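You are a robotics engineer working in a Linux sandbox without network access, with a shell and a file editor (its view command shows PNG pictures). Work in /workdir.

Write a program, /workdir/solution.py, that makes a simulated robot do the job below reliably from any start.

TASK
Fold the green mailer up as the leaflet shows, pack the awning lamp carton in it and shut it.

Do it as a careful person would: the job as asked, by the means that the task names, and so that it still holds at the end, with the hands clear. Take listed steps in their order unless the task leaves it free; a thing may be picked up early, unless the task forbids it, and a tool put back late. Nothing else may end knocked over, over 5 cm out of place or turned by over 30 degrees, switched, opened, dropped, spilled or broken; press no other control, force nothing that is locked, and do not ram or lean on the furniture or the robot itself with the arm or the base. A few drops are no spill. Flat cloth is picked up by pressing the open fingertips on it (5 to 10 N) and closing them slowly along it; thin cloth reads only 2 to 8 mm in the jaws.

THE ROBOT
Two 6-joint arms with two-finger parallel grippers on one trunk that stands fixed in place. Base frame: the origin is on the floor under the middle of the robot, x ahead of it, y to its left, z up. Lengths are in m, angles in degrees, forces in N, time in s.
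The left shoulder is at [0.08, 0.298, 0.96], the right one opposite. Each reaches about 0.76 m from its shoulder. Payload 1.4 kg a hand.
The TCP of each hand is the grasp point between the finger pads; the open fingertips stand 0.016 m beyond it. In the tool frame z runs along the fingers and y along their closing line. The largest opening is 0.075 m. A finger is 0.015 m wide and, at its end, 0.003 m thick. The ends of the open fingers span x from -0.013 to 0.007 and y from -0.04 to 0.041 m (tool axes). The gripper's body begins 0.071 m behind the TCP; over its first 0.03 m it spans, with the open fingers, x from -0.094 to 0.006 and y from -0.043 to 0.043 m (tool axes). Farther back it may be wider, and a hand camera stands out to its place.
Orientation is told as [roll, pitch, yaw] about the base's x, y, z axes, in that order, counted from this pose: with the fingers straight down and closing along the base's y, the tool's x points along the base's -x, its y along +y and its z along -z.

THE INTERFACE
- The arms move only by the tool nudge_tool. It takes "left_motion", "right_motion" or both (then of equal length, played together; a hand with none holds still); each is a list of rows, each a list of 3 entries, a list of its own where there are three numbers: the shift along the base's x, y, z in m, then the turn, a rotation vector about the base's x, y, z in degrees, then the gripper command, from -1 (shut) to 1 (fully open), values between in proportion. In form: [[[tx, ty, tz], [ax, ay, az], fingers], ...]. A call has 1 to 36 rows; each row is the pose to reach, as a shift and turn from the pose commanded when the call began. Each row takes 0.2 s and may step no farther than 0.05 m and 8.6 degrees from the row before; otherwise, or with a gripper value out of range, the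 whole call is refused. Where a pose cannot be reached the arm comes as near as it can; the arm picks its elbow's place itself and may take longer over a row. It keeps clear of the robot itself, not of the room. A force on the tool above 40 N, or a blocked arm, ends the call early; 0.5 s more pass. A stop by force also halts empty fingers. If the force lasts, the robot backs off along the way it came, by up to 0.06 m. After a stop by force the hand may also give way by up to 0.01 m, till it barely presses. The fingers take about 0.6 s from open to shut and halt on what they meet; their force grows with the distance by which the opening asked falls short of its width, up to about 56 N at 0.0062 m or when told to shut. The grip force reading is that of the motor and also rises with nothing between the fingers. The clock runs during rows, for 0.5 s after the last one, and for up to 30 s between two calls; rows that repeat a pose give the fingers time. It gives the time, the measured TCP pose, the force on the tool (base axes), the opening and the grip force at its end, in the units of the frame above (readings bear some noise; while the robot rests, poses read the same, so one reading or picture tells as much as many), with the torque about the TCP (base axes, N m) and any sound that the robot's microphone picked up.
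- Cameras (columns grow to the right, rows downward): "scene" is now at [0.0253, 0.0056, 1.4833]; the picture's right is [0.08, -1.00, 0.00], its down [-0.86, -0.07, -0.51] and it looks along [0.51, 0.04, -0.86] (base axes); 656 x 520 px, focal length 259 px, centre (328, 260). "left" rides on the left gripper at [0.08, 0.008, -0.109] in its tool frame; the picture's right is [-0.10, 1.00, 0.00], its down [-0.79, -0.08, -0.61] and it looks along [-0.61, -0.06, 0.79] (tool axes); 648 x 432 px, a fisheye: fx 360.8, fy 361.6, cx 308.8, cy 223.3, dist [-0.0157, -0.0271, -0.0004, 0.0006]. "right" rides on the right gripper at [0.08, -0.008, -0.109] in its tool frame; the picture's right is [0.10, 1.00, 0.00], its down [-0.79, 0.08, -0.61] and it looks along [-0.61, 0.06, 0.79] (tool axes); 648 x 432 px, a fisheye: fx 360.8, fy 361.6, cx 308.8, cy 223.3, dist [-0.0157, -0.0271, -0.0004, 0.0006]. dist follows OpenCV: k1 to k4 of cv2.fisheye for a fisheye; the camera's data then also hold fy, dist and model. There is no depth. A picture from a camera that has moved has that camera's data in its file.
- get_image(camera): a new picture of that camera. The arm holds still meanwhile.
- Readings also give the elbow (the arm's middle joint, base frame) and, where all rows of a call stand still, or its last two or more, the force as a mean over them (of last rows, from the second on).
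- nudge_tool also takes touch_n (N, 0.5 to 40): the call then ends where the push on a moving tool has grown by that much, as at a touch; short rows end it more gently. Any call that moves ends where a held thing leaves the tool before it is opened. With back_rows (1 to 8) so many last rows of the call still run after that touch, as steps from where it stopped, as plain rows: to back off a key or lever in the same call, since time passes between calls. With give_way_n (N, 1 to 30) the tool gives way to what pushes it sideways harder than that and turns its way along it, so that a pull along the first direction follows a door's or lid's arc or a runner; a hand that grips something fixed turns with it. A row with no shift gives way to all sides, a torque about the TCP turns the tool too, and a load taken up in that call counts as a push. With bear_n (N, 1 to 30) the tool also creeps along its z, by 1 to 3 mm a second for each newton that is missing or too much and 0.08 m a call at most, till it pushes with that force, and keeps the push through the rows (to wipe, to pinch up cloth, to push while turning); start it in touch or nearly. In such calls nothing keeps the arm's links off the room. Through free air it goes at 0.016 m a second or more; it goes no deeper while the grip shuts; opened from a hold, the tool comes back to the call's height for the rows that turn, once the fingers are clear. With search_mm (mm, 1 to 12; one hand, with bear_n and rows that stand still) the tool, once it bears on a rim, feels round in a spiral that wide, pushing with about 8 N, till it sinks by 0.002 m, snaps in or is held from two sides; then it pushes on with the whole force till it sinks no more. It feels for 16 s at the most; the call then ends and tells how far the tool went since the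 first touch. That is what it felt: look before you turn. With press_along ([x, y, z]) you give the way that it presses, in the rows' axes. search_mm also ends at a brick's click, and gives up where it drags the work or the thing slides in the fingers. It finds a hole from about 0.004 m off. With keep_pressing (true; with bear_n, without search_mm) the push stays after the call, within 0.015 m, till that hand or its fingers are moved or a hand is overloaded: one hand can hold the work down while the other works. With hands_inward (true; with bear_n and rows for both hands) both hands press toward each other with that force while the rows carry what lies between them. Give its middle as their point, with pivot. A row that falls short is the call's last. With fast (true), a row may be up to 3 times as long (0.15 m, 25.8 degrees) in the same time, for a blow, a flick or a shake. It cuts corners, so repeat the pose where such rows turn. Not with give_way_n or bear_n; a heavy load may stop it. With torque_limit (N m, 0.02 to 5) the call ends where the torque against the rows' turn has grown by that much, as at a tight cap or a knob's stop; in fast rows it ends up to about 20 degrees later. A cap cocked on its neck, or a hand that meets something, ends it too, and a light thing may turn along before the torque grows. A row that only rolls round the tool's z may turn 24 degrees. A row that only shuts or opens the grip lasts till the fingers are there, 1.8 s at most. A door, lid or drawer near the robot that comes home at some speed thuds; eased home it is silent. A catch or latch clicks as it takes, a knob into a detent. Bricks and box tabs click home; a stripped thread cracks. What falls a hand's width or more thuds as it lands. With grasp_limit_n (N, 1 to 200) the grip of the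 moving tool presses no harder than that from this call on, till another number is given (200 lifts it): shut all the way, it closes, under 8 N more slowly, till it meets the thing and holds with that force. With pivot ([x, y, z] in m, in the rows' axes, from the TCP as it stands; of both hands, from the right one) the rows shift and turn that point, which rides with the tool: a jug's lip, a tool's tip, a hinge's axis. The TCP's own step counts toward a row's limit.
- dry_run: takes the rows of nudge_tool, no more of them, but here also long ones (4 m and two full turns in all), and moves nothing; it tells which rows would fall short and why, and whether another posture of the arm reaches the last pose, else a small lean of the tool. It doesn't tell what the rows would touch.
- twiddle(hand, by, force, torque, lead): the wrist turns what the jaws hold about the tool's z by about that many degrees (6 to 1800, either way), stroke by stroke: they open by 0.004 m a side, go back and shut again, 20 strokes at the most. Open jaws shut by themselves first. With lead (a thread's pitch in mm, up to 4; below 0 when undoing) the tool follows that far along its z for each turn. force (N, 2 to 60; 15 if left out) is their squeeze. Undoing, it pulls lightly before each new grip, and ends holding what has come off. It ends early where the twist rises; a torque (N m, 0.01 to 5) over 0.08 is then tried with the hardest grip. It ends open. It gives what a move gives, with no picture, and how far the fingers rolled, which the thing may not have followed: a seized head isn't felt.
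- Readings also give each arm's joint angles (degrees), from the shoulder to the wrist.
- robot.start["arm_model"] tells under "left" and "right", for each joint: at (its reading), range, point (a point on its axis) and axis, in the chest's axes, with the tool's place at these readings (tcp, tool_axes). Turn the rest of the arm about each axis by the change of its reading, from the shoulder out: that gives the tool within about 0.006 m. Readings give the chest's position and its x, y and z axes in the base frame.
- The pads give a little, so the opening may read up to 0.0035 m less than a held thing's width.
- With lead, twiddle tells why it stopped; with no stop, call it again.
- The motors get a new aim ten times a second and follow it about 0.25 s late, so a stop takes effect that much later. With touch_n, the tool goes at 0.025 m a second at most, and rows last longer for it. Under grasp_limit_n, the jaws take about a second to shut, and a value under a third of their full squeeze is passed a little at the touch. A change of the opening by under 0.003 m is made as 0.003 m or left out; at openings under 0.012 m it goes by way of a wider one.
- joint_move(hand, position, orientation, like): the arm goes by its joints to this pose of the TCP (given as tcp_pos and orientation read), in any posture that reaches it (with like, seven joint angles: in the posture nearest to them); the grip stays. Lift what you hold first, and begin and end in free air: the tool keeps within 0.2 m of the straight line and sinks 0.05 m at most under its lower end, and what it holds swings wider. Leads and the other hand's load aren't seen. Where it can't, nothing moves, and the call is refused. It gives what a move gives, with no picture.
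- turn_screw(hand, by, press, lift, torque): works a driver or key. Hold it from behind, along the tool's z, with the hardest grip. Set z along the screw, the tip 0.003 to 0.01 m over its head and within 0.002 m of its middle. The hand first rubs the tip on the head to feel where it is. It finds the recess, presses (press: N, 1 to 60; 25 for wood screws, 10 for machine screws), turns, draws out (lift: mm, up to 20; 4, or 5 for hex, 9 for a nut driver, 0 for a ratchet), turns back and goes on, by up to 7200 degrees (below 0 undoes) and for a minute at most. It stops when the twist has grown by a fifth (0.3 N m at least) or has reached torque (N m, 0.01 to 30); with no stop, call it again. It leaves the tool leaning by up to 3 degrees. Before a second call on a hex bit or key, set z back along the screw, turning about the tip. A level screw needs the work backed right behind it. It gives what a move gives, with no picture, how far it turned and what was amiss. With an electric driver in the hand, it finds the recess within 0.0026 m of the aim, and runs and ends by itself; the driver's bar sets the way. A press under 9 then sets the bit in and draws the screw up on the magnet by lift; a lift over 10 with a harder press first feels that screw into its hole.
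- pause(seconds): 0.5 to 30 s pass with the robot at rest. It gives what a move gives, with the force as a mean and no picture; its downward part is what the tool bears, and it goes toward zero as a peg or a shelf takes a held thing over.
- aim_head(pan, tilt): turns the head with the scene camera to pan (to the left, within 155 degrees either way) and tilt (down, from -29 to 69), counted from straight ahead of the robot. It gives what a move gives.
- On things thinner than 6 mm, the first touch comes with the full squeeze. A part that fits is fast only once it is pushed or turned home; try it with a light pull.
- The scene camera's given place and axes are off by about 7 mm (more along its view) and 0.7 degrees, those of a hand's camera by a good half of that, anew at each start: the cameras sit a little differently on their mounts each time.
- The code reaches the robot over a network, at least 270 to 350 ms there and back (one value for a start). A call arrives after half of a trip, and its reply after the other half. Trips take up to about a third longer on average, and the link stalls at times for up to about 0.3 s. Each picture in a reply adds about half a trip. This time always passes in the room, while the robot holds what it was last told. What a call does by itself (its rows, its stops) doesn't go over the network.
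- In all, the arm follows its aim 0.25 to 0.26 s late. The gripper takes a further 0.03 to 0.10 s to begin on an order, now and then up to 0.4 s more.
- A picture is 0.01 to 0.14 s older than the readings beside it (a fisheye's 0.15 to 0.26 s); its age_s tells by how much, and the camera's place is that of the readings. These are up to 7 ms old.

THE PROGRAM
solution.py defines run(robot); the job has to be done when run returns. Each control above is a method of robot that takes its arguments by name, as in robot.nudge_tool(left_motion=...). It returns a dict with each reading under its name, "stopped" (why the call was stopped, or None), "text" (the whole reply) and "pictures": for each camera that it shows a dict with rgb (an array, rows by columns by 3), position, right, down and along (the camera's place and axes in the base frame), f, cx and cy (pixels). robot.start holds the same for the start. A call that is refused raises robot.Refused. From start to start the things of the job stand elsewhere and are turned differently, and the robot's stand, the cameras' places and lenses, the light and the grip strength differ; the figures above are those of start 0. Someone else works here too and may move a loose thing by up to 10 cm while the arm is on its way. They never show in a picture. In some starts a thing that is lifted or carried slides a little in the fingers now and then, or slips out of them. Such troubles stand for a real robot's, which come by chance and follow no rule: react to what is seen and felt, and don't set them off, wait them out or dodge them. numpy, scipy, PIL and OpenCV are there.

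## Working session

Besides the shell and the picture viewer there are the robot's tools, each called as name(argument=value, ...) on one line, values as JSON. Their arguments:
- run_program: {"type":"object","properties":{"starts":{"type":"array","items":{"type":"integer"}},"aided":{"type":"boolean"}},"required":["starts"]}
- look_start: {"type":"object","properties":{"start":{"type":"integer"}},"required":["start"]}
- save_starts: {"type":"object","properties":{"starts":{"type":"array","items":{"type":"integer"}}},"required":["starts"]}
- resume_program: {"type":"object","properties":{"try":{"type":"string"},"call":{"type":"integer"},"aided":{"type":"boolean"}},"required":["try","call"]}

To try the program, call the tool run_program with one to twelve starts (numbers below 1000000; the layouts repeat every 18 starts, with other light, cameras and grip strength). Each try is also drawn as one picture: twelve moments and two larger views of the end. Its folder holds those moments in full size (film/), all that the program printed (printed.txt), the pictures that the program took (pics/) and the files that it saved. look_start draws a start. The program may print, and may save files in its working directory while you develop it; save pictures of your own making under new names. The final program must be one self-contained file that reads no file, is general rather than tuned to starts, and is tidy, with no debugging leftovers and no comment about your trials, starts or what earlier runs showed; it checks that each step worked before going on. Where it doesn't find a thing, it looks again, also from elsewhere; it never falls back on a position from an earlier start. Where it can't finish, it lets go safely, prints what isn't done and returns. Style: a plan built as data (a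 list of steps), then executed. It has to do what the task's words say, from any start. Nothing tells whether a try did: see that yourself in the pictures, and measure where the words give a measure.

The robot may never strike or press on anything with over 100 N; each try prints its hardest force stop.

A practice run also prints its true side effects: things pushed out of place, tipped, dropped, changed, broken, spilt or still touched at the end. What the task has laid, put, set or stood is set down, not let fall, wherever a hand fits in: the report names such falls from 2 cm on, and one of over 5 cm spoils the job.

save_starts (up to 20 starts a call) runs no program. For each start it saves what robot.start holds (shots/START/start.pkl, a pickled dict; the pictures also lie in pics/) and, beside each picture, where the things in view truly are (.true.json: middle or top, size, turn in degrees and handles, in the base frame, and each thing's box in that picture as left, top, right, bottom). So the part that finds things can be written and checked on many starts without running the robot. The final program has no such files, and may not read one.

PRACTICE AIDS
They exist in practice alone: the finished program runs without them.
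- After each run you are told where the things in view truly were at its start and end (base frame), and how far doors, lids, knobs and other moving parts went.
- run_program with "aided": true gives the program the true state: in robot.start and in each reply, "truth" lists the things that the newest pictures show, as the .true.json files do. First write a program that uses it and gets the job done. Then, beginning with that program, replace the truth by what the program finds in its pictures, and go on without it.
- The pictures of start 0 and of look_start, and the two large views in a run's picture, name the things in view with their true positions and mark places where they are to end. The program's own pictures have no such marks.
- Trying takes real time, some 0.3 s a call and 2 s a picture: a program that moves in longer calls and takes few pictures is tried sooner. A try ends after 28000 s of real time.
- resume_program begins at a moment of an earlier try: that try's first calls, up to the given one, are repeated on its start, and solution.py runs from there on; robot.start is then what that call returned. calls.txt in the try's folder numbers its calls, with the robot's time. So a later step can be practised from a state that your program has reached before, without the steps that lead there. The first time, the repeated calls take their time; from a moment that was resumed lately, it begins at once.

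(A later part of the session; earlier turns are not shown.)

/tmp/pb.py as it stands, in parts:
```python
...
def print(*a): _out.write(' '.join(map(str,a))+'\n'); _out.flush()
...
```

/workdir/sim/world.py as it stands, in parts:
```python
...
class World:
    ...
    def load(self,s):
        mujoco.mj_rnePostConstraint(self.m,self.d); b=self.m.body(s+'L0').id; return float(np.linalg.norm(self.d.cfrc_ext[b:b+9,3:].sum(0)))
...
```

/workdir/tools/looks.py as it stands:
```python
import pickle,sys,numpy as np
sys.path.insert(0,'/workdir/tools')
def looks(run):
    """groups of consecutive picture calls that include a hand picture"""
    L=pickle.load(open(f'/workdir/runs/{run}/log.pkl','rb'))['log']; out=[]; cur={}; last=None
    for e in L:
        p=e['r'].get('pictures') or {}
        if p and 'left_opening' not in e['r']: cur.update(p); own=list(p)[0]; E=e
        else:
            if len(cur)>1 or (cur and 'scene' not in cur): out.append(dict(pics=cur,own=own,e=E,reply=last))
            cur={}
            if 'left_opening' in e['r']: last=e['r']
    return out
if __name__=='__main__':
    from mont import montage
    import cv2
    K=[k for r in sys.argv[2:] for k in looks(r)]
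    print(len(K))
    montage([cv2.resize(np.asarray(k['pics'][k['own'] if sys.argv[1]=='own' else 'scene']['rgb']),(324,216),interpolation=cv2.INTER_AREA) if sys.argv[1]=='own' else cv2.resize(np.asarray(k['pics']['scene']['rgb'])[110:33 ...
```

```bash
cd /workdir; sed -n 346,680p exp/steps.py
```

```text
        moment = spring(self.names[0], angle, self.angle[self.names[0]])
        return way(np.maximum(tip, (-1, -1, 0.004)), R, 0, push=loaded * toward * moment / lever)

    def samples(self):
        return [(self.at(a), self.angles(a)) for a in np.linspace(self.to, self.start, 5)]

    def follow(self, job, arm, approach, wait=0):
        job.go(arm, *approach, *map(self.at, steps(self.start, self.start + 20, 7)), step=0.015)
        job.show('started')
        fold_along(job, arm, lambda a: (self.at(a), unit(self.at(a).push)), [self.start + 20, *np.arange(self.to, self.start + 40, -35)[::-1]], 7)
        job.show('swept')
        if wait:
            job.note(job.robot.pause(seconds=wait))
        rest = rest_after(self.to) - 10
        free = self.at(rest, False)
        job.go(arm, *[self.at(a, False) for a in steps(self.to, rest, 25)], along(free, -0.03).but(shift=0.01 * UP), along(free, -0.04).but(shift=0.06 * UP), step=0.02)
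        job.show('left')


def sweep(job, arm, name, near, far, postures, to, also=(), wait=0):
    """Shut fingers get behind a panel and fold it."""
    job.refresh()
    course = first_with_room(job, arm, [Sweep(job, (name, *also), near, far, job.angle[name], to, np.reshape(R, (-1, 3, 3))) for R in postures], lambda c: [
        *c.samples(), *[(c.at(c.start).but(shift=0.018 * c.aside + h * UP), {}) for h in (0, 0.05)]])
    under, aside = course.at(course.start, False), course.aside
    travel(job, arm, under.but(shift=0.018 * aside + 0.05 * UP))
    job.look(arm)
    approach = [under.but(shift=a * aside + b * UP, pace=c) for a, b, c in ((0.018, 0.015, STEADY), (0.013, 0.003, GENTLE), (0, 0, 0.006))]
    course.follow(job, arm, slip_under(under, aside) if course.flat else approach, wait)


def raise_front(job, arm, to=148, start=33):
    """While the other hand rocks the blank backward, the fingers get under the front wall; then the other hand
    presses the floor down, and they fold the wall over."""
    job.refresh()
    helper, s = job.other(arm), MIRROR[arm.side]

    def course_of(u, lean, first, last):
        return Sweep(job, ["front"], (s * u, -0.119), (s * u, -0.1285), start, to,
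                     [leaning(-AWAY, a, arm.out) @ ry(-np.radians(g)) for a, g in ((lean, first), (30, last))])

    def entry(c):
        R = c.postures[0][:3, :3]
        tips = [behind(c.names, c.angles(20), c.far + d * AWAY, R)[0] for d in np.arange(0, 0.06, 0.001)]
        return way(min(tips, key=lambda tip: abs((tip + SHUT_FINGERS @ R.T)[:, 2].min() - 0.001)) + 0.009 * AWAY, R, 0)

    def rooms_of(option):
        c, press = option
        yield from (room(job, helper, press, c.placed(a), partner=c.at(to)) for a in (to, 110, 90, 75, 60))
        yield from (room(job, arm, w, fold(angles), partner=press) for w, angles in c.samples())
        yield from (room(job, arm, entry(c).but(shift=-0.024 * AWAY + h * UP), partner=press) for h in (0.01, 0.05))

    course, press = best_of([(course_of(u, lean, *slants), holding(job, helper, vec(s * (u - 0.008), PP['hv'], 0), posture, 21, -0.15 * AWAY))
                             for lean in (29, 22, 15) for u in (0.03, 0.0) for slants in ((20, 42), (28, 50), (15, 35))
                             for posture in ((80, 30, 60), (90, 35, 90), (70, 35, 70), (90, 44, 90), (80, 25, 40))], rooms_of, 0.015)
    under = entry(course)
    travel(job, arm, under.but(shift=-0.02 * AWAY + 0.07 * UP))
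    job.look(arm)
    job.go(arm, under.but(shift=-0.027 * AWAY + 0.045 * UP))
    back_up = rock(job, helper)
    job.go(arm, under.but(shift=-0.024 * AWAY + 0.012 * UP), under.but(shift=0.006 * UP, pace=0.008), under.but(shift=-0.001 * UP, pace=GENTLE),
           *[under.but(shift=-0.001 * UP, push=t * (2.5 * AWAY - 4 * UP)) for t in (0.3, 0.7, 1)], step=0.015)
    job.show('under')
    job.go(helper, *back_up, step=0.008)
    job.box = job.box @ pose(p=((inverse(job.box) @ arm.measured() - under.T)[1, 3] + 0.009) * AWAY)
    travel(job, helper, slack(press).but(shift=0.07 * UP))
    bear_down(job, helper, press, 0.008)
    print('   box error', ((inverse(job.box) @ job.true_box)[:2, 3] * 1e3).round(1))
    course.follow(job, arm, [job.now(arm).toward(course.at(start), t) for t in (0.3, 0.6, 1)], 30)
    job.go(helper, helper.holding.carried(inverse(job.box)).but(push=-14 * UP))
    helper.holding = helper.wanted()


def slanted(R, slants):
    return [R @ ry(-np.radians(a)) for a in slants]


# The course of a roll: all three creases together, the outer wall, the hand's lean, its push inward and down.
ROLL = np.array([(100, 30, 55, 0.3, 0), (140, 55, 55, 0.5, 0), (158, 72, 48, 1.2, 0.3), (178, 91, 30, 2.2, 0.8),
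                 (205, 91, 18, 1, 1.8), (235, 91, 0, 0, 2), (270, 91, 0, 0, 2)])


def roll(job, arm, stay, v=-0.012):
    """One finger rolls the inner wall over the ears and down while the other raises the outer wall; then they squeeze it home."""
    job.refresh()
    job.memo["clicks " + arm.side] = job.clicks + 2
    names = outer, top, inner = [f"{arm.side} {n}" for n in ("outer", "top", "inner")]
    s, first = MIRROR[arm.side], vec(*(job.angle[n] for n in names))
    start = first.sum()

    def course(turned):
        return [np.interp(turned, ROLL[:, 0], column) for column in ROLL.T[1:]]

    def angles(turned):
        rise, done = course(turned)[0], min(1, (turned - start) / max(20, 150 - start))
        return dict(zip(names, (1 - done) * first * turned / start + done * vec(rise, (turned - rise) / 2, (turned - rise) / 2)))

    def at(turned, slant, loaded=True):
        _, lean, inward, down = course(turned)
        R, placed = leaning(arm.out, lean, -AWAY) @ ry(-np.radians(slant)), fold(angles(turned))
        tip = behind([inner], angles(turned), vec(s * (INNER_U + 0.044), v, 0), R)[0]
        across = R[:, 1] * np.sign(R[:, 1] @ arm.out)
        to_wall = -apply(inverse(placed[outer]), tip)[2] / min(-1e-3, placed[outer][:3, 2] @ across)
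        opening = np.interp(turned, (145, 165), (OPEN, min(OPEN, to_wall)))
        return way(tip, R, opening, -arm.out, push=-loaded * (inward * arm.out + down * UP))

    slant = first_with_room(job, arm, range(6, 35, 4), lambda g: [(at(start, g).but(shift=0.02 * arm.out), {})] + [
        (at(a, g), angles(a)) for a in (140, 160, 200, 235, 270)])
    beside_it = at(start, slant, False).but(shift=0.02 * arm.out)
    travel(job, arm, beside_it.but(shift=0.02 * arm.out + 0.03 * UP))
    job.look(arm)
    job.go(arm, beside_it, *[at(a, slant) for a in steps(start, 180, 7)], step=0.015, grip=20)
    job.show('over')
    job.go(arm, *[at(a, slant) for a in steps(180, 225, 6)], step=0.015)
    job.show('half')
    job.go(arm, *[at(a, slant) for a in steps(225, 270, 6)], *[at(270, slant).but(opening=0)] * 3, step=0.015)
    job.show('squeezed')
    home = at(270, slant, False).but(opening=0)
    for k in range(4):
        if 0.0105 < arm.opening < 0.035:
            job.go(arm, *[home.carried(about(apply(home.T, TIP * UP), AWAY, k * a)) for a in (0, 1, 2, 0, -2, -1, 0, 0)], grip=200)
            job.show('hard')
    job.expect(0.004 < arm.opening < 0.015, 'roll')
    seat(job, arm)
    if not stay:
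        unpinch(job, arm)


def ease_back(job, arm, degrees=3.5):
    """Turns the held back wall a little off its stop, where its edges would be in the way of the side walls' tops."""
    point, axis = crease("back")
    on_stop, held, turned = arm.measured(), job.now(arm), 0.0
    pressed = np.cross(apply(held.T, TIP * UP) - point, held.push) @ axis
    held = held.but(twist=held.twist + (spring("back", 88, 40) - pressed - held.twist @ axis) * axis)
    for _ in range(3):
        held = held.carried(about(point, axis, turned - degrees))
        job.go(arm, held, held)
        turned = np.degrees(rotvec(on_stop[:3, :3] @ arm.measured()[:3, :3].T)) @ job.box[:3, :3] @ axis
        print('   eased', round(turned, 1), job.angles['back'])
        if turned > degrees - 1:
            break
    arm.holding = arm.wanted()


def seat(job, arm):
    """With a light grip the hand rocks the doubled wall, till both tabs click into their slots."""
    here = slack(job.now(arm))
    tip, wanted = apply(here.T, TIP * UP), job.memo["clicks " + arm.side]
    for k in range(6):
        if job.clicks >= wanted:
            break
        if k in (2, 4):
            job.go(arm, here, here, here, grip=200)
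        job.go(arm, *[here.carried(about(tip, AWAY, a * (1 + k / 5))).but(push=-2 * UP) for a in (0, 0, 0, 2, 4, 2, 0, -2, -4, -2, 0)], grip=4 + k % 2 * 3)
        print('   seat', k, [float(job.angles[arm.side + n]) for n in (' outer', ' top', ' inner')], arm.opening, arm.squeeze)
    job.go(arm, here, here, grip=200)
    job.show('seated')
    job.expect(job.clicks >= wanted, 'seat')


def press_top(job, arm):
    """Shut fingers press a doubled wall's top down."""
    job.refresh()
    w = first_with_room(job, arm, [way(0.1035 * arm.out + vec(0, -0.01, 0.068), leaning(-AWAY, a, -AWAY), 0) for a in (10, 20, 30)],
                        lambda w: [(w.but(shift=0.02 * UP), {})])
    travel(job, arm, w.but(shift=0.035 * UP))
    job.look(arm)
    job.go(arm, w.but(shift=0.012 * UP), w.but(pace=GENTLE), *[w.but(push=-f * UP) for f in (2, 5, 8, 11, 14, 17, 17, 17)], must=False)
    job.show('pressed')
    job.go(arm, w, w.but(shift=0.04 * UP))


def slip_under(under, aside):
    """Ways by which shut fingers come down beside a raised edge and slide under it along the table."""
    low = under.but(shift=-0.002 * UP)
    return [under.but(shift=0.018 * aside + 0.015 * UP, pace=STEADY), low.but(shift=0.015 * aside, pace=GENTLE),
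            low.but(shift=0.015 * aside, push=-1.5 * UP), low.but(push=-UP - aside, pace=0.005)]


def unpinch(job, arm):
    arm.holding = None
    held = job.now(arm)
    here = slack(held).but(T=inverse(job.box) @ arm.measured())
    job.go(arm, held.toward(here, 0.5), here.but(push=-UP), here.but(opening=0.03), here.but(opening=0.03), along(here, -0.06).but(opening=0.03, shift=0.02 * UP), grip=200)
    job.show('let go')


def give(job, arm, w, direction):
    """How far the soft joints let the tool yield for each newton from a direction."""
    J = jacobian(arm.side, solve(arm.side, job.box @ w.T)[0])[:3]
    return np.linalg.norm((J / JOINT_STIFFNESS) @ J.T @ job.box[:3, :3] @ direction)


def relax(job, arm):
    """Takes the sideways strain out of an arm."""
    here = job.now(arm)
    job.go(arm, here.but(shift=(inverse(job.box) @ arm.measured() - here.T)[:3, 3] * (0.8, 0.8, 0)), step=0.01)


def rest_after(angle):
    return 0.59 * max(0, angle - 15)


def stand_by(job, arm):
    """Lifts a hand and takes it aside, out of the other's way."""
    job.refresh()
    if arm.holding:
        let_go(job, arm)
    travel(job, arm, first_with_room(job, arm, [way(0.24 * arm.out + v * AWAY + 0.15 * UP, leaning(arm.out - AWAY, 25, 0.3 * arm.out - AWAY), OPEN)
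                                                for v in (-0.04, 0, 0.04, 0.08)], lambda w: [(w, {})], 0.025))


def pinching(name, angles, slant, opening=0.0, deep=0.024, aside=0.0):
    """A hand whose jaws have a side panel's end between them; with slant the wrist lies toward the robot."""
    root, out, length, camera = STARTS[name]
    M = fold(angles)[name]
    return way(apply(M, root + (length - deep) * out + aside * AWAY + CARD / 2 * UP), M[:3, :3] @ aim(-out, camera) @ ry(-np.radians(slant)), opening)


def pinch(job, arm, around, low=False):
    """Takes a panel between the jaws; one that lies low is scooped up."""
    around = around.but(opening=0.056 if low else 0.036)
    aside = unit(-around.T[:3, 2] * (1, 1, 0)) if low else -around.T[:3, 2]
    travel(job, arm, around.but(shift=0.03 * aside + 0.04 * UP if low else 0.07 * aside))
    job.look(arm)
    if low:
        lowest = around.T[2, 3] + TIP * around.T[2, 2] - 0.03 * abs(around.T[2, 1]) - 0.007 * abs(around.T[2, 0])
        around = around.but(shift=(0.002 - lowest) * UP)
        job.go(arm, *slip_under(around, aside))
    else:
        job.go(arm, along(around, -0.04), around, step=0.02)
    job.go(arm, *[around.but(opening=0)] * 3, grip=200)
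    job.show('pinched')
    job.expect(-0.0005 < arm.opening < 0.006, 'pinch')
    job.refresh()


def drag(job, arm, name, goal):
    """Takes a started panel and draws the flat blank to a place by it."""
    job.refresh()
    moved = inverse(job.box) @ goal
    angle, slant = first_with_room(job, arm, [(a, g) for g in range(0, 41, 5) for a in (45, 52, 60)], lambda o: [
        (pinching(name, {**job.angle, name: o[0]}, o[1], 0.056).but(shift=h * UP).carried(M), {}) for h in (0, 0.04) for M in (np.eye(4), moved)])
    pinch(job, arm, pinching(name, {**job.angle, name: angle}, slant), True)
    shift_to(job, arm, goal)
    here, out = slack(job.now(arm)).but(opening=0.05), STARTS[name][1]
    job.go(arm, here, here.but(shift=0.025 * out + 0.015 * UP), here.but(shift=0.03 * out + 0.04 * UP))
    job.show('let go')


def shift_to(job, arm, goal):
    for _ in range(3):
        job.refresh()
        if gap(job.box, goal)[0] < 0.008 and gap(job.box, goal)[1] < 0.035:
            break
        job.go(arm, job.now(arm).carried(inverse(job.box) @ goal), step=0.02)
        job.show('dragged')
    job.refresh()


def hold_front(job, arm, angle=80, force=5, goal=None):
    """Pinches the front wall, draws the mailer to a place by it, and presses it on the table."""
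    job.refresh()
    moved = np.eye(4) if goal is None else inverse(job.box) @ goal

    def at(option, angle, opening=0):
        u, a, camera = option[0], np.radians(option[1]), option[2] * arm.out
        M = fold({"front": angle})["front"]
        return way(apply(M, u * arm.out + vec(0, 0.023 - LID_V, CARD / 2)), M[:3, :3] @ aim(np.cos(a) * AWAY - np.sin(a) * arm.out, camera), opening)

    def rooms_of(o):
        yield from (room(job, arm, along(at(o, job.angle["front"], 0.036), d), fold(job.angle)) for d in (0, -0.07))
        yield room(job, arm, at(o, angle).but(push=-force * UP).carried(moved))

    option = best_of([(u, a, c) for a in (32, 24, 40, 16) for u in (0.05, 0.035) for c in (-1, 1)], rooms_of)
    print('   front hold', option)
    pinch(job, arm, at(option, job.angle["front"]))
    if goal is not None:
        shift_to(job, arm, goal)
    job.go(arm, *[at(option, angle).but(push=-f * force * UP) for f in (0, 0.4, 0.8, 1)])
    arm.holding = arm.wanted()
    job.show('holds')


def set_front(job, arm, angle=93):
    """Turns the pinched front wall upright, so that its ears lie on the floor, and lets it go."""
    job.refresh()
    held = job.now(arm)
    job.go(arm, *[held.carried(about(*crease("front"), a)) for a in steps(0, angle - job.angle["front"], 4)], step=0.01)
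    job.show('upright')
    unpinch(job, arm)


def ear_hold(name, angles, slant, opening, deep=0.0):
    """A hand about a back ear, its fingers slanting from the ear's length toward the wall's top."""
    M, s = fold(angles)[name], MIRROR[name.split()[0]]
    a = np.radians(slant)
    R = M[:3, :3] @ aim(vec(-s * np.cos(a), -np.sin(a), 0), vec(s * np.sin(a), -np.cos(a), 0))
    return way(apply(M, vec(s * (EAR_U + 0.04), HALF_V + 0.03, CARD / 2)) + (0.008 + deep) * R[:, 2], R, opening)


def raise_back(job, arm, stay, wait=0, goal=None):
    """Pinches a back ear and turns the back wall up by it; to stay, presses the ear down on the floor."""
    job.refresh()
    name, start = arm.side + " back ear", dict(job.angle)

    def angles(t, option):
        return {**start, "back": (1 - t) * start["back"] + t * option[0], name: start[name] + min(1, 2 * t) * (option[1] - start[name])}

    def at(t, option, loaded=True):
        moment = spring("back", angles(t, option)["back"], start["back"])
        w = ear_hold(name, angles(t, option), option[2], 0)
        press = -loaded * stay * min(1, 4 * t) * (0.25 + 0.75 * t ** 6) * min(STAND, 0.055 / give(job, arm, w, UP)) * UP
        return w.but(push=press, twist=loaded * RIGHT * moment * (1 - stay * t ** 6) + np.cross(-0.05 * arm.out, press))

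    options = [(wall, ear, slant) for wall in ((90,) if stay else (91, 84, 77, 70, 60, 50)) for ear in ((min(start[name], 88), 80, 72) if stay else (90, 60, 35)) for slant in (range(48, 23, -4) if stay else range(56, -9, -8))]
    option = first_with_room(job, arm, options, lambda o: [
        (along(at(0, o), -0.06).but(opening=0.04), {}), (at(0, o).but(opening=0.04), {}), (at(1, o), angles(1, o))], need=0.008 if stay else 0.012)
    print('   stroke', option)
    pinch(job, arm, at(0, option, False))
    path = [at(t, option) for t in steps(0, 1, 0.05)]
    job.go(arm, *path, path[-1], step=0.015)
    job.show('stands')
    arm.holding = arm.wanted() if stay else None
    if not stay:
        if wait:
            job.note(job.robot.pause(seconds=wait))
        rest = max(0, (rest_after(option[0]) * (1 + wait / 240) - start["back"]) / (option[0] - start["back"]))
        job.go(arm, *[at(t, option, False) for t in steps(1, rest, 0.15)], step=0.015)
        unpinch(job, arm)


STAND = 16
PP = dict(press=14, push=3.5, more=2.6, hv=0.026, tuck=116)
PP.update({k[1:]: v for k, v in SIM.P.items() if k[0] == '_'} if SIM else {})
```

```bash
cd /workdir; cat exp/end.py
```

```text
def fold_flap(job, arm, to=118):
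    """Pinches the tuck flap by its corner and turns it over, while the lid leans back."""
    job.refresh()
    start = dict(job.angle)

    def angles(t, option):
        return {**start, "flap": start["flap"] + t * (to - start["flap"]), "lid": start["lid"] + t * (option[0] - start["lid"])}

    def at(t, option, loaded=True):
        now, slant = angles(t, option), np.radians(option[1])
        placed, pointing = fold(now), -np.cos(slant) * AWAY - np.sin(slant) * arm.out
        tip = apply(placed["flap"], 0.066 * arm.out + vec(0, 0.292, CARD / 2))
        flap, lid = (loaded * spring(name, now[name], start[name]) for name in ("flap", "lid"))
        push = placed["lid"][:3, 2] * (lid - flap) / (FLAP_V - LID_V)
        return way(tip, placed["flap"][:3, :3] @ aim(pointing, option[2] * np.cross(pointing, UP)), 0, push=push,
                   twist=flap * RIGHT + np.cross((crease("flap", now)[0] - tip) * (0, 1, 1), push))

    options = [(lid, slant, camera) for lid in (-15, -22, -30) for slant in (70, 55, 80) for camera in (-1, 1)]
    option = first_with_room(job, arm, options, lambda o: [
        (along(at(0, o), -0.07).but(opening=0.036), {}), *[(at(t, o), angles(t, o)) for t in (1, 0.5, 0)]], 0.018)
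    print('   flap', option)
    pinch(job, arm, at(0, option, False))
    job.go(arm, *[at(t, option) for t in steps(0, 1, 0.05)], step=0.015)
    job.show('folded')
    job.go(arm, *[at(t, option, False) for t in steps(1, (rest_after(to) - start["flap"]) / (to - start["flap"]), 0.06)], step=0.015)
    unpinch(job, arm)


def fold_wing(job, arm, wait=10):
    """One finger turns a wing from behind; then the other gets behind the lid, and they squeeze the two together."""
    job.refresh()
    name, start = arm.side + " wing", dict(job.angle)

    def angles(angle):
        return {**start, name: angle, "lid": start["lid"] + np.interp(angle, (0, 25, 60, 85, 105), (0, 11, 11, 6, 0))}

    def at(angle, option, loaded=True):
        lean, camera, turned = option
        placed = fold(angles(angle))
        a, behind_lid = np.radians(turned * np.interp(angle, (120, 165), (1, 0))), -placed["lid"][:3, 2]
        down = -placed["lid"][:3, 1]
        level = np.cos(a) * arm.out + np.sin(a) * behind_lid
        R = aim(np.cos(np.radians(lean)) * down - np.sin(np.radians(lean)) * level, camera * down - 0 * level)
        touch = apply(placed[name], (WING_U + np.interp(angle, (0, 90, 140), (0.04, 0.04, 0.034))) * arm.out + 0.205 * AWAY)
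        normal = placed[name][:3, 2]
        across = R[:, 1] * np.sign(R[:, 1] @ behind_lid)
        tip = touch - normal * max(0, (FINGER_END * (1, np.sign(R[:, 1] @ -across), 1) @ R.T @ normal).max())
        to_lid = apply(inverse(placed["lid"]), tip)[2] / (across @ behind_lid)
        opening = np.clip(to_lid + np.interp(angle, (85, 100, 120), (0.03, 0.008, 0)), 0.008, OPEN) if angle > 85 else OPEN
        push = loaded * spring(name, angle, start[name]) / 0.04 * normal
        return way(tip, R, opening, -behind_lid, push=push - (angle > 100) * (push @ behind_lid) * behind_lid)

    options = [(lean, camera, turned) for turned in (15, 8, 0) for lean in (80, 70, 60, 50, 40) for camera in (1, -1)]
    option = first_with_room(job, arm, options, lambda o: [
        (at(start[name], o).but(shift=0.03 * arm.out + 0.012 * AWAY), {}), *[(at(a, o), angles(a)) for a in (170, 130, 90, 45)]])
    print('   wing', option)
    first = at(start[name], option, False).but(shift=0.012 * AWAY)
    travel(job, arm, first.but(shift=0.04 * arm.out))
    job.look(arm)
    job.go(arm, first, *[at(a, option) for a in steps(start[name], 100, 8)], step=0.012, grip=25)
    job.show('turned')
    job.go(arm, *[at(a, option) for a in steps(100, 165, 6)], *[at(170, option, False).but(opening=0)] * 3, step=0.012)
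    job.show('squeezed')
    job.expect(0.003 < arm.opening < 0.016, 'wing')
    job.note(job.robot.pause(seconds=wait))
    free = at(85, option, False)
    job.go(arm, *[at(a, option, False) for a in steps(170, 85, 12)], free.but(shift=0.03 * arm.out), step=0.015, grip=200)
    job.show('left')


FINGER_END = np.array([(x, y, 0) for x in (-0.0076, 0.006) for y in (0, 0.0025)])


def close_lid(job, arm, half=45, turned=52, entered=70):
    """One finger presses on the tuck flap and so lowers the lid, while the second keeps it from springing up. The other hand
    backs the box up, and the flap is turned in behind the front wall. At last the lid is pressed home.
    The lid's slope counts from upright."""
    job.refresh()
    start, helper = dict(job.angle), job.other(arm)
    first, rest = start["lid"] + start["back"] - 90, start["flap"]

    def angles(slope):
        return {**start, "lid": slope + 90 - start["back"], "flap": np.interp(slope, (first, 15, half, turned), (rest, rest + 8, rest + 12, PP['tuck']))}

    def axes(lean, option):
        return aim(about(vec(0, 0, 0), RIGHT, lean)[:3, :3] @ -UP - np.tan(np.radians(option[2])) * arm.out, arm.out)

    def at(slope, option, loaded=True):
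        now = angles(slope)
        placed = fold(now)
        R = axes(np.clip(slope + now["flap"] / 2 - 90, np.interp(slope, (10, 45), (option[1], 5)), 30), option)
        front = apply(placed["flap"], option[0] * arm.out + (FLAP_V + 0.034) * AWAY)
        span = (0.002 + apply(inverse(placed["lid"]), front)[2]) / abs(R[:, 1] @ placed["lid"][:3, 2])
        levers = [np.cross(RIGHT, front - crease(name, now)[0]) for name in ("lid", "flap")]
        push = np.linalg.solve([*levers, RIGHT], [spring(name, now[name], start[name]) for name in ("lid", "flap")] + [0])
        return way(front, R, span if slope >= half else at(half, option).opening, -AWAY, push=loaded * push, pace=0.008)

    def pressing(slope, force):
        M = fold(angles(slope))["lid"]
        return way(apply(M, option[0] * arm.out + (FLAP_V - 0.025) * AWAY), axes(np.interp(slope, (entered, 85), (28, 10)), option), 0.06, AWAY, push=force * M[:3, 2], pace=GENTLE)

    def backing(option, posture):
        tip = apply(fold(start)["back"], option[0] * arm.out + posture[2] * helper.out + vec(0, HALF_V + 0.05, -0.006))
        return way(tip, leaning(np.sin(np.radians(posture[0])) * helper.out - np.cos(np.radians(posture[0])) * AWAY, posture[1], helper.out), 0)

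    def rooms_of(both):
        yield room(job, helper, backing(*both).but(push=-6 * AWAY), partner=at(turned, both[0]).but(shift=0.012 * AWAY)) - 0.004
        yield from (room(job, helper, backing(*both).but(shift=h * (UP + 0.5 * AWAY)), fold(angles(half)), partner=at(half, both[0])) for h in (0, 0.05))
        yield from (room(job, arm, at(a, both[0]), fold(angles(a))) for a in (first, entered, turned, 30))

    option, posture = best_of([((u, lean, slant), (bearing, slope, aside)) for aside in (0.005, 0.014) for u in (-0.02, -0.035) for lean, slant in ((14, 18), (22, 18), (14, 28), (22, 28))
                               for bearing in (120, 110, 130) for slope in (45, 55)], rooms_of)
    print('   close', option, posture)
    above, stop = at(first, option, False), backing(option, posture)
    travel(job, arm, above.but(shift=0.03 * UP, pace=FAST))
    job.look(arm)
    job.go(arm, above.but(shift=0.008 * UP), *[at(a, option) for a in steps(first, half, 3)], grip=200)
    job.show('lowered')
    job.refresh()
    travel(job, helper, stop.but(shift=0.05 * UP + 0.025 * AWAY))
    job.look(helper)
    job.go(helper, stop.but(shift=0.012 * AWAY), stop, step=0.008)
    job.show('backs')

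    def backed(*ways):
        paths = {arm: ways, helper: [stop.but(push=-max(0, w.push[1] + 0.1 * (w.push[2] - 1.2)) * AWAY) for w in ways]}
        job.expect(job.move({a: [w.carried(job.box) for w in path] for a, path in paths.items()}), 'stopped')

    backed(*[at(a, option) for a in steps(half, turned, 0.5)])
    job.show('turned')
    backed(*[at(a, option) for a in steps(turned, entered, 1)])
    job.show('entered')
    backed(*[pressing(entered + 1, 3)] * 2)
    job.go(arm, *[pressing(a, 4) for a in steps(entered + 1, 90, 2)], pressing(90, 8))
    job.show('shut')
    job.go(helper, stop.but(shift=0.012 * AWAY), stop.but(shift=0.06 * UP + 0.025 * AWAY))
    job.note(job.robot.pause(seconds=30))
    job.go(arm, pressing(90, 0), pressing(90, 0).but(shift=0.06 * UP, pace=FAST))
    job.show('left')


def hold_box(job, arm, later, force=16):
    """Presses the floor of the finished box down, clear of where the lid and its wings get to."""
    job.refresh()
    w = first_with_room(job, arm, [holding(job, arm, 0.015 * arm.out + v * AWAY, (b, lean, b + c), force) for v in (-0.018, -0.01, -0.002)
                                   for lean in (28, 22) for b in (25, 50, 70) for c in (-30, 0, 30)], lambda w: [(w, later), (slack(w).but(shift=0.08 * UP), {})], 0.012)
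    travel(job, arm, slack(w).but(shift=0.08 * UP))
    job.look(arm)
    bear_down(job, arm, w)


def move_box(job, arm, goal):
    """Draws the finished box to a place by the wall that the hand has, or else by its front wall."""
    if arm.opening > 0.015:
        hold_front(job, arm, 90, 0)
    arm.holding = None
    job.go(arm, job.now(arm).but(push=-2 * UP))
    shift_to(job, arm, goal)
    unpinch(job, arm)


def grasp_side(job,arm):
    job.refresh()
    w = way(0.105 * arm.out + vec(0, -0.012, 0.02), leaning(arm.out, 0, -AWAY) @ ry(-np.radians(20)), 0)
    travel(job, arm, along(w, -0.07).but(opening=0.036))
    job.look(arm)
    job.go(arm, w.but(opening=0.036), w, w, w, grip=200)


CARTON = vec(0.13, 0.052, 0.032)
CARTON_POINTS = np.array([(x, y, z) for x in (-1, -0.5, 0, 0.5, 1) for y in (-1, 1) for z in (-1, 1)]) * CARTON / 2
HALF_TURNS = [pose(rz(a)) for a in (0, np.pi)]

# Grips across the carton's width, in its frame: the hand's lean along it, its place along it, and the camera's side.
CARTON_GRIPS = [way(vec(shift, 0, 0.002 - 0.008 * np.cos(np.radians(lean))), leaning(-RIGHT, lean, camera * RIGHT), OPEN)
                for lean, shift, camera in ((24, -0.02, -1), (32, -0.02, -1), (24, -0.008, -1), (12, -0.02, -1), (0, 0.015, 1),
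                                            (15, 0, 1), (30, -0.01, 1), (42, -0.025, -1), (42, -0.025, 1))]


def carton_move(job, arm, goals, skews=((0, 0),), need=0.01):
    """How much room a hand has to take the carton and set it down, with its grip and its ways there.
    The jaws may be tilted and turned a little against the carton, which then settles in them."""
    placed, found = fold(job.angle), []

    def rooms_of(w):
        return (room(job, arm, w.but(shift=h * UP), placed) for h in (0, 0.06))

    for grip in CARTON_GRIPS:
        takes = [grip.carried(inverse(job.box) @ job.carton @ H @ pose(rz(np.radians(b)) @ rx(np.radians(a)))) for a, b in skews for H in HALF_TURNS]
        puts = [grip.but(opening=0.062).carried(inverse(job.box) @ goal @ H) for goal in goals for H in HALF_TURNS]
        take, put = (best_of(ways, rooms_of, need) for ways in (takes, puts))
        found.append((min(*rooms_of(take), *rooms_of(put)), grip, take, put))
        if found[-1][0] >= need:
            break
    return max(found, key=lambda f: f[0])


def move_carton(job, arm, grip, take, put):
    """Takes the carton and sets it down."""
    on_carton = take.carried(inverse(job.carton) @ job.box)
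    travel(job, arm, take.but(shift=0.06 * UP))
    job.look(arm)
    take = on_carton.carried(inverse(job.box) @ job.carton)
    job.go(arm, take.but(shift=0.03 * UP), take, step=0.012)
    job.go(arm, *[take.but(opening=0)] * 3, grip=9)
    job.expect(arm.opening > 0.045, 'carton')
    job.show('taken')
    job.go(arm, take.but(shift=0.06 * UP, opening=0), step=0.02)
    arm.load, held = apply(inverse(grip.T), CARTON_POINTS), put.but(opening=0)
    travel(job, arm, held.but(shift=0.085 * UP))
    job.expect(arm.opening > 0.045, 'carton')
    job.look(arm)
    job.go(arm, held.but(shift=0.08 * UP), held.but(shift=0.012 * UP), held.but(push=-UP, pace=GENTLE), step=0.015)
    job.show('set')
    arm.load = None
    job.go(arm, put, put, put.but(shift=0.06 * UP), grip=200, step=0.02)
    job.show('left')
    print('   carton', (1e3 * (inverse(job.true_box) @ job.carton)[:3, 3]).round())


def draw_carton(job, arm):
    """Shut fingers reach over the carton's far edge and draw it toward the shoulder."""
    inward = unit((arm_base(arm.side) - job.carton[:3, 3]) * (1, 1, 0))
    near = np.sign(inward @ job.carton[:3, :3])

    def at(option, distance, force=0):
        tip = apply(job.carton, vec(0.032, -CARTON[1] / 2, 0) * near + 0.012 * UP) - 0.018 * inward
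        R = leaning(inward, option[0], inward) @ rz(np.radians(option[1]))
        return way(tip + distance * inward, R, 0, push=force * (0.4 * inward - UP)).carried(inverse(job.box))

    option = first_with_room(job, arm, [(lean, roll) for lean in range(30, 76, 3) for roll in (0, 45, -45, 70, -70)], lambda o: [
        (at(o, d, 2).but(shift=h * UP), {}) for d in (0, 0.08) for h in (0, 0.025)], 0.008)
    travel(job, arm, at(option, 0).but(shift=0.025 * UP))
    job.look(arm)
    job.go(arm, at(option, 0).but(shift=0.02 * UP), at(option, 0).but(pace=GENTLE), at(option, 0, 2), at(option, 0.08, 2),
           at(option, 0.08), at(option, 0.075).but(shift=0.05 * UP), step=0.012)
    job.show('drawn')
    print('   carton', (1e3 * job.carton[:3, 3]).round(), round(np.degrees(np.arctan2(*job.carton[1::-1, 0]))), option)


def set_aside(job, arm):
    """Brings the carton to a bare place beside the work, or at least nearer."""
    move = carton_move(job, arm, job.bare_places(arm), [(0, 0), *[(a, b) for a in (0, -12, 12) for b in (-15, 15)]])
    print('   aside', round(move[0], 3))
    if move[0] > 0.008:
        move_carton(job, arm, *move[1:])
    else:
        draw_carton(job, arm)


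def pack(job, arm):
    for _ in range(5):
        job.refresh()
        free, *move = carton_move(job, arm, [job.box @ pose(p=(0, v, CARD + CARTON[2] / 2)) for v in (-0.004, -0.01)], need=0.008)
        print('   packing', round(free, 3))
        if free > 0.004:
            return move_carton(job, arm, *move)
        set_aside(job, arm)
    job.expect(False, 'pack')
```

```bash
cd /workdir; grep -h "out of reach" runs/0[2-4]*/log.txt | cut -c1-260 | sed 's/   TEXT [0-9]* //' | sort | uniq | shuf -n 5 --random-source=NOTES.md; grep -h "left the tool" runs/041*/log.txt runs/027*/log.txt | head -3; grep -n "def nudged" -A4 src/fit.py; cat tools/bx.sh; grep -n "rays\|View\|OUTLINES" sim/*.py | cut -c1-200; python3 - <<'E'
import pickle
L=pickle.load(open('/workdir/runs/041_start25/log.pkl','rb'))['log']
r=L[-1]['r']; 
for e in L[::-1]:
    if e['r'].get('stopped'): print(e['r']['stopped']); print(e['r']['text'][:500]); print(list(e['r'])); break
E
```

```text
left hand out of reach, approached as far as the arm can: row 5 (row 5: the arm would meet the robot's body; short by 0.006 m and 5.0 degrees)
left hand out of reach, approached as far as the arm can: row 12 (row 12: the arm would meet the robot's body; short by 0.004 m and 5.0 degrees)
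left hand out of reach, approached as far as the arm can: row 3 (row 3: the arm would meet the other arm; short by 0.007 m and 1.0 degrees)
left hand out of reach, approached as far as the arm can: row 15 (row 15: the arm would meet the robot's body; short by 0.003 m and 2.0 degrees)
   TEXT 425 stopped in row 1 (left hand): the held thing left the tool; the commanded pose is now the measured one
112:def nudged(x, pivot=(0, 0, 0)):
113-    """A small motion: x[:3] shifts, x[3:6] turns about the pivot."""
114-    R = turn(x[3:6])
115-    return pose(R, np.asarray(pivot) - R @ pivot + x[:3])
116-
#!/bin/bash
# usage: bx.sh out.py files...
o=$1; shift; cd /workdir; cat src/kin.py src/cam.py src/model.py src/body.py src/fit.py src/mount.py src/motion.py exp/job.py "$@" > $o
sim/world.py:67:            self.mount[s]=inverse(self.cmd[s])@View(self.start0['pictures'][s]).T; self.camerr[s]=pose(turn(rng.normal(0,.004,3)*P['offs']),rng.normal(0,.002,3)*P['offs'])
sim/world.py:68:        self.camerr['scene']=pose(turn(rng.normal(0,.007,3)*P['offs']),rng.normal(0,.004,3)*P['offs']); self.head=list(self.start0['head pan, tilt']); self.sceneT=View(self.start0['pic
sim/world.py:69:        self.events=[]; self.film=[]; self.rays={}; self.calls=0; self.hard=0; self.touched=set(); self.sound=[]; self.ontick=None; self.peak=np.zeros(len(self.names))
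sim/world.py:170:        if c not in self.rays: h,w=p['rgb'].shape[:2]; self.rays[c]=View(p).rays(np.dstack(np.meshgrid(np.arange(w),np.arange(h)))).astype(np.float32)
sim/world.py:172:        p['rgb']=self.render((T if c=='scene' else self.body(c+'T')@self.mount[c])@self.camerr[c],self.rays[c],hide=(c+'10',c+'11') if c!='scene' else ()); return p
sim/world.py:173:    def render(self,T,rays,hide=()):
sim/world.py:174:        h,w=rays.shape[:2]; D=rays.reshape(-1,3); depth=np.full(len(D),9,np.float32); img=np.full((len(D),3),150,np.float32); sun=unit((-.3,.35,1))
sim/world.py:175:        coarse=rays[4::8,4::8]; cell=(np.minimum(np.arange(h)//8,coarse.shape[0]-1)[:,None]*coarse.shape[1]+np.minimum(np.arange(w)//8,coarse.shape[1]-1)).ravel(); coarse=coarse.resha
sim/world.py:189:        X,Y=np.meshgrid(np.arange(size[0])-size[0]/2,np.arange(size[1])-size[1]/2); rays=np.dstack([X/f,Y/f,np.ones_like(X)]); rays/=np.linalg.norm(rays,axis=2,keepdims=True)
sim/world.py:190:        return self.render(pose(R,e),rays.astype(np.float32),hide=('platform','left12','left13','right12','right13'))
stopped in row 1 (left hand): the held thing left the tool; the commanded pose is now the measured one
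time_s: 842.4
left_tcp_pos: [0.3217, 0.1374, 0.8638]
left_orientation: [18.6, -21.6, -108.4]
left_wrist_force: [-1.4, 0.4, 1.6]
left_moment: [-0.02, -0.04, -0.01]
left_opening: 0.0413
left_gripper_force: 2.0
left_joint angles: [30.9, -3.0, 0.0, 137.6, 21.6, 74.3, -70.6]
left_elbow: [0.065, 0.2971, 1.2241]
right_tcp_pos: [0.4322, 0.0837, 0.7966]
right_orientation: [48.6, -34.4, 40.5]
right_wrist_force: [0.4, 0.3, -0.4]
right_moment: [-0.03, 0.06, 0.01]
right_opening: 0.0
right_gripper_force: 40.7
['stopped', 'text', 'time_s', 'left_tcp_pos', 'left_orientation', 'left_wrist_force', 'left_moment', 'left_opening', 'left_gripper_force', 'left_joint angles', 'left_elbow', 'right_tcp_pos', 'right_orientation', 'right_wrist_force', 'right_moment', 'right_opening', 'right_gripper_force', 'right_joint angles', 'right_elbow', "left joints allow a turn about the tool's z of", "right joints allow a turn about the tool's z of", 'chest position', 'chest axes', 'head pan, tilt', 'stopped in row 1 (left hand)', 'truth', 'pictures']
```

```bash
cd /workdir; python3 tools/looks.py own 035_start25 041_start25
```

```text
29
```

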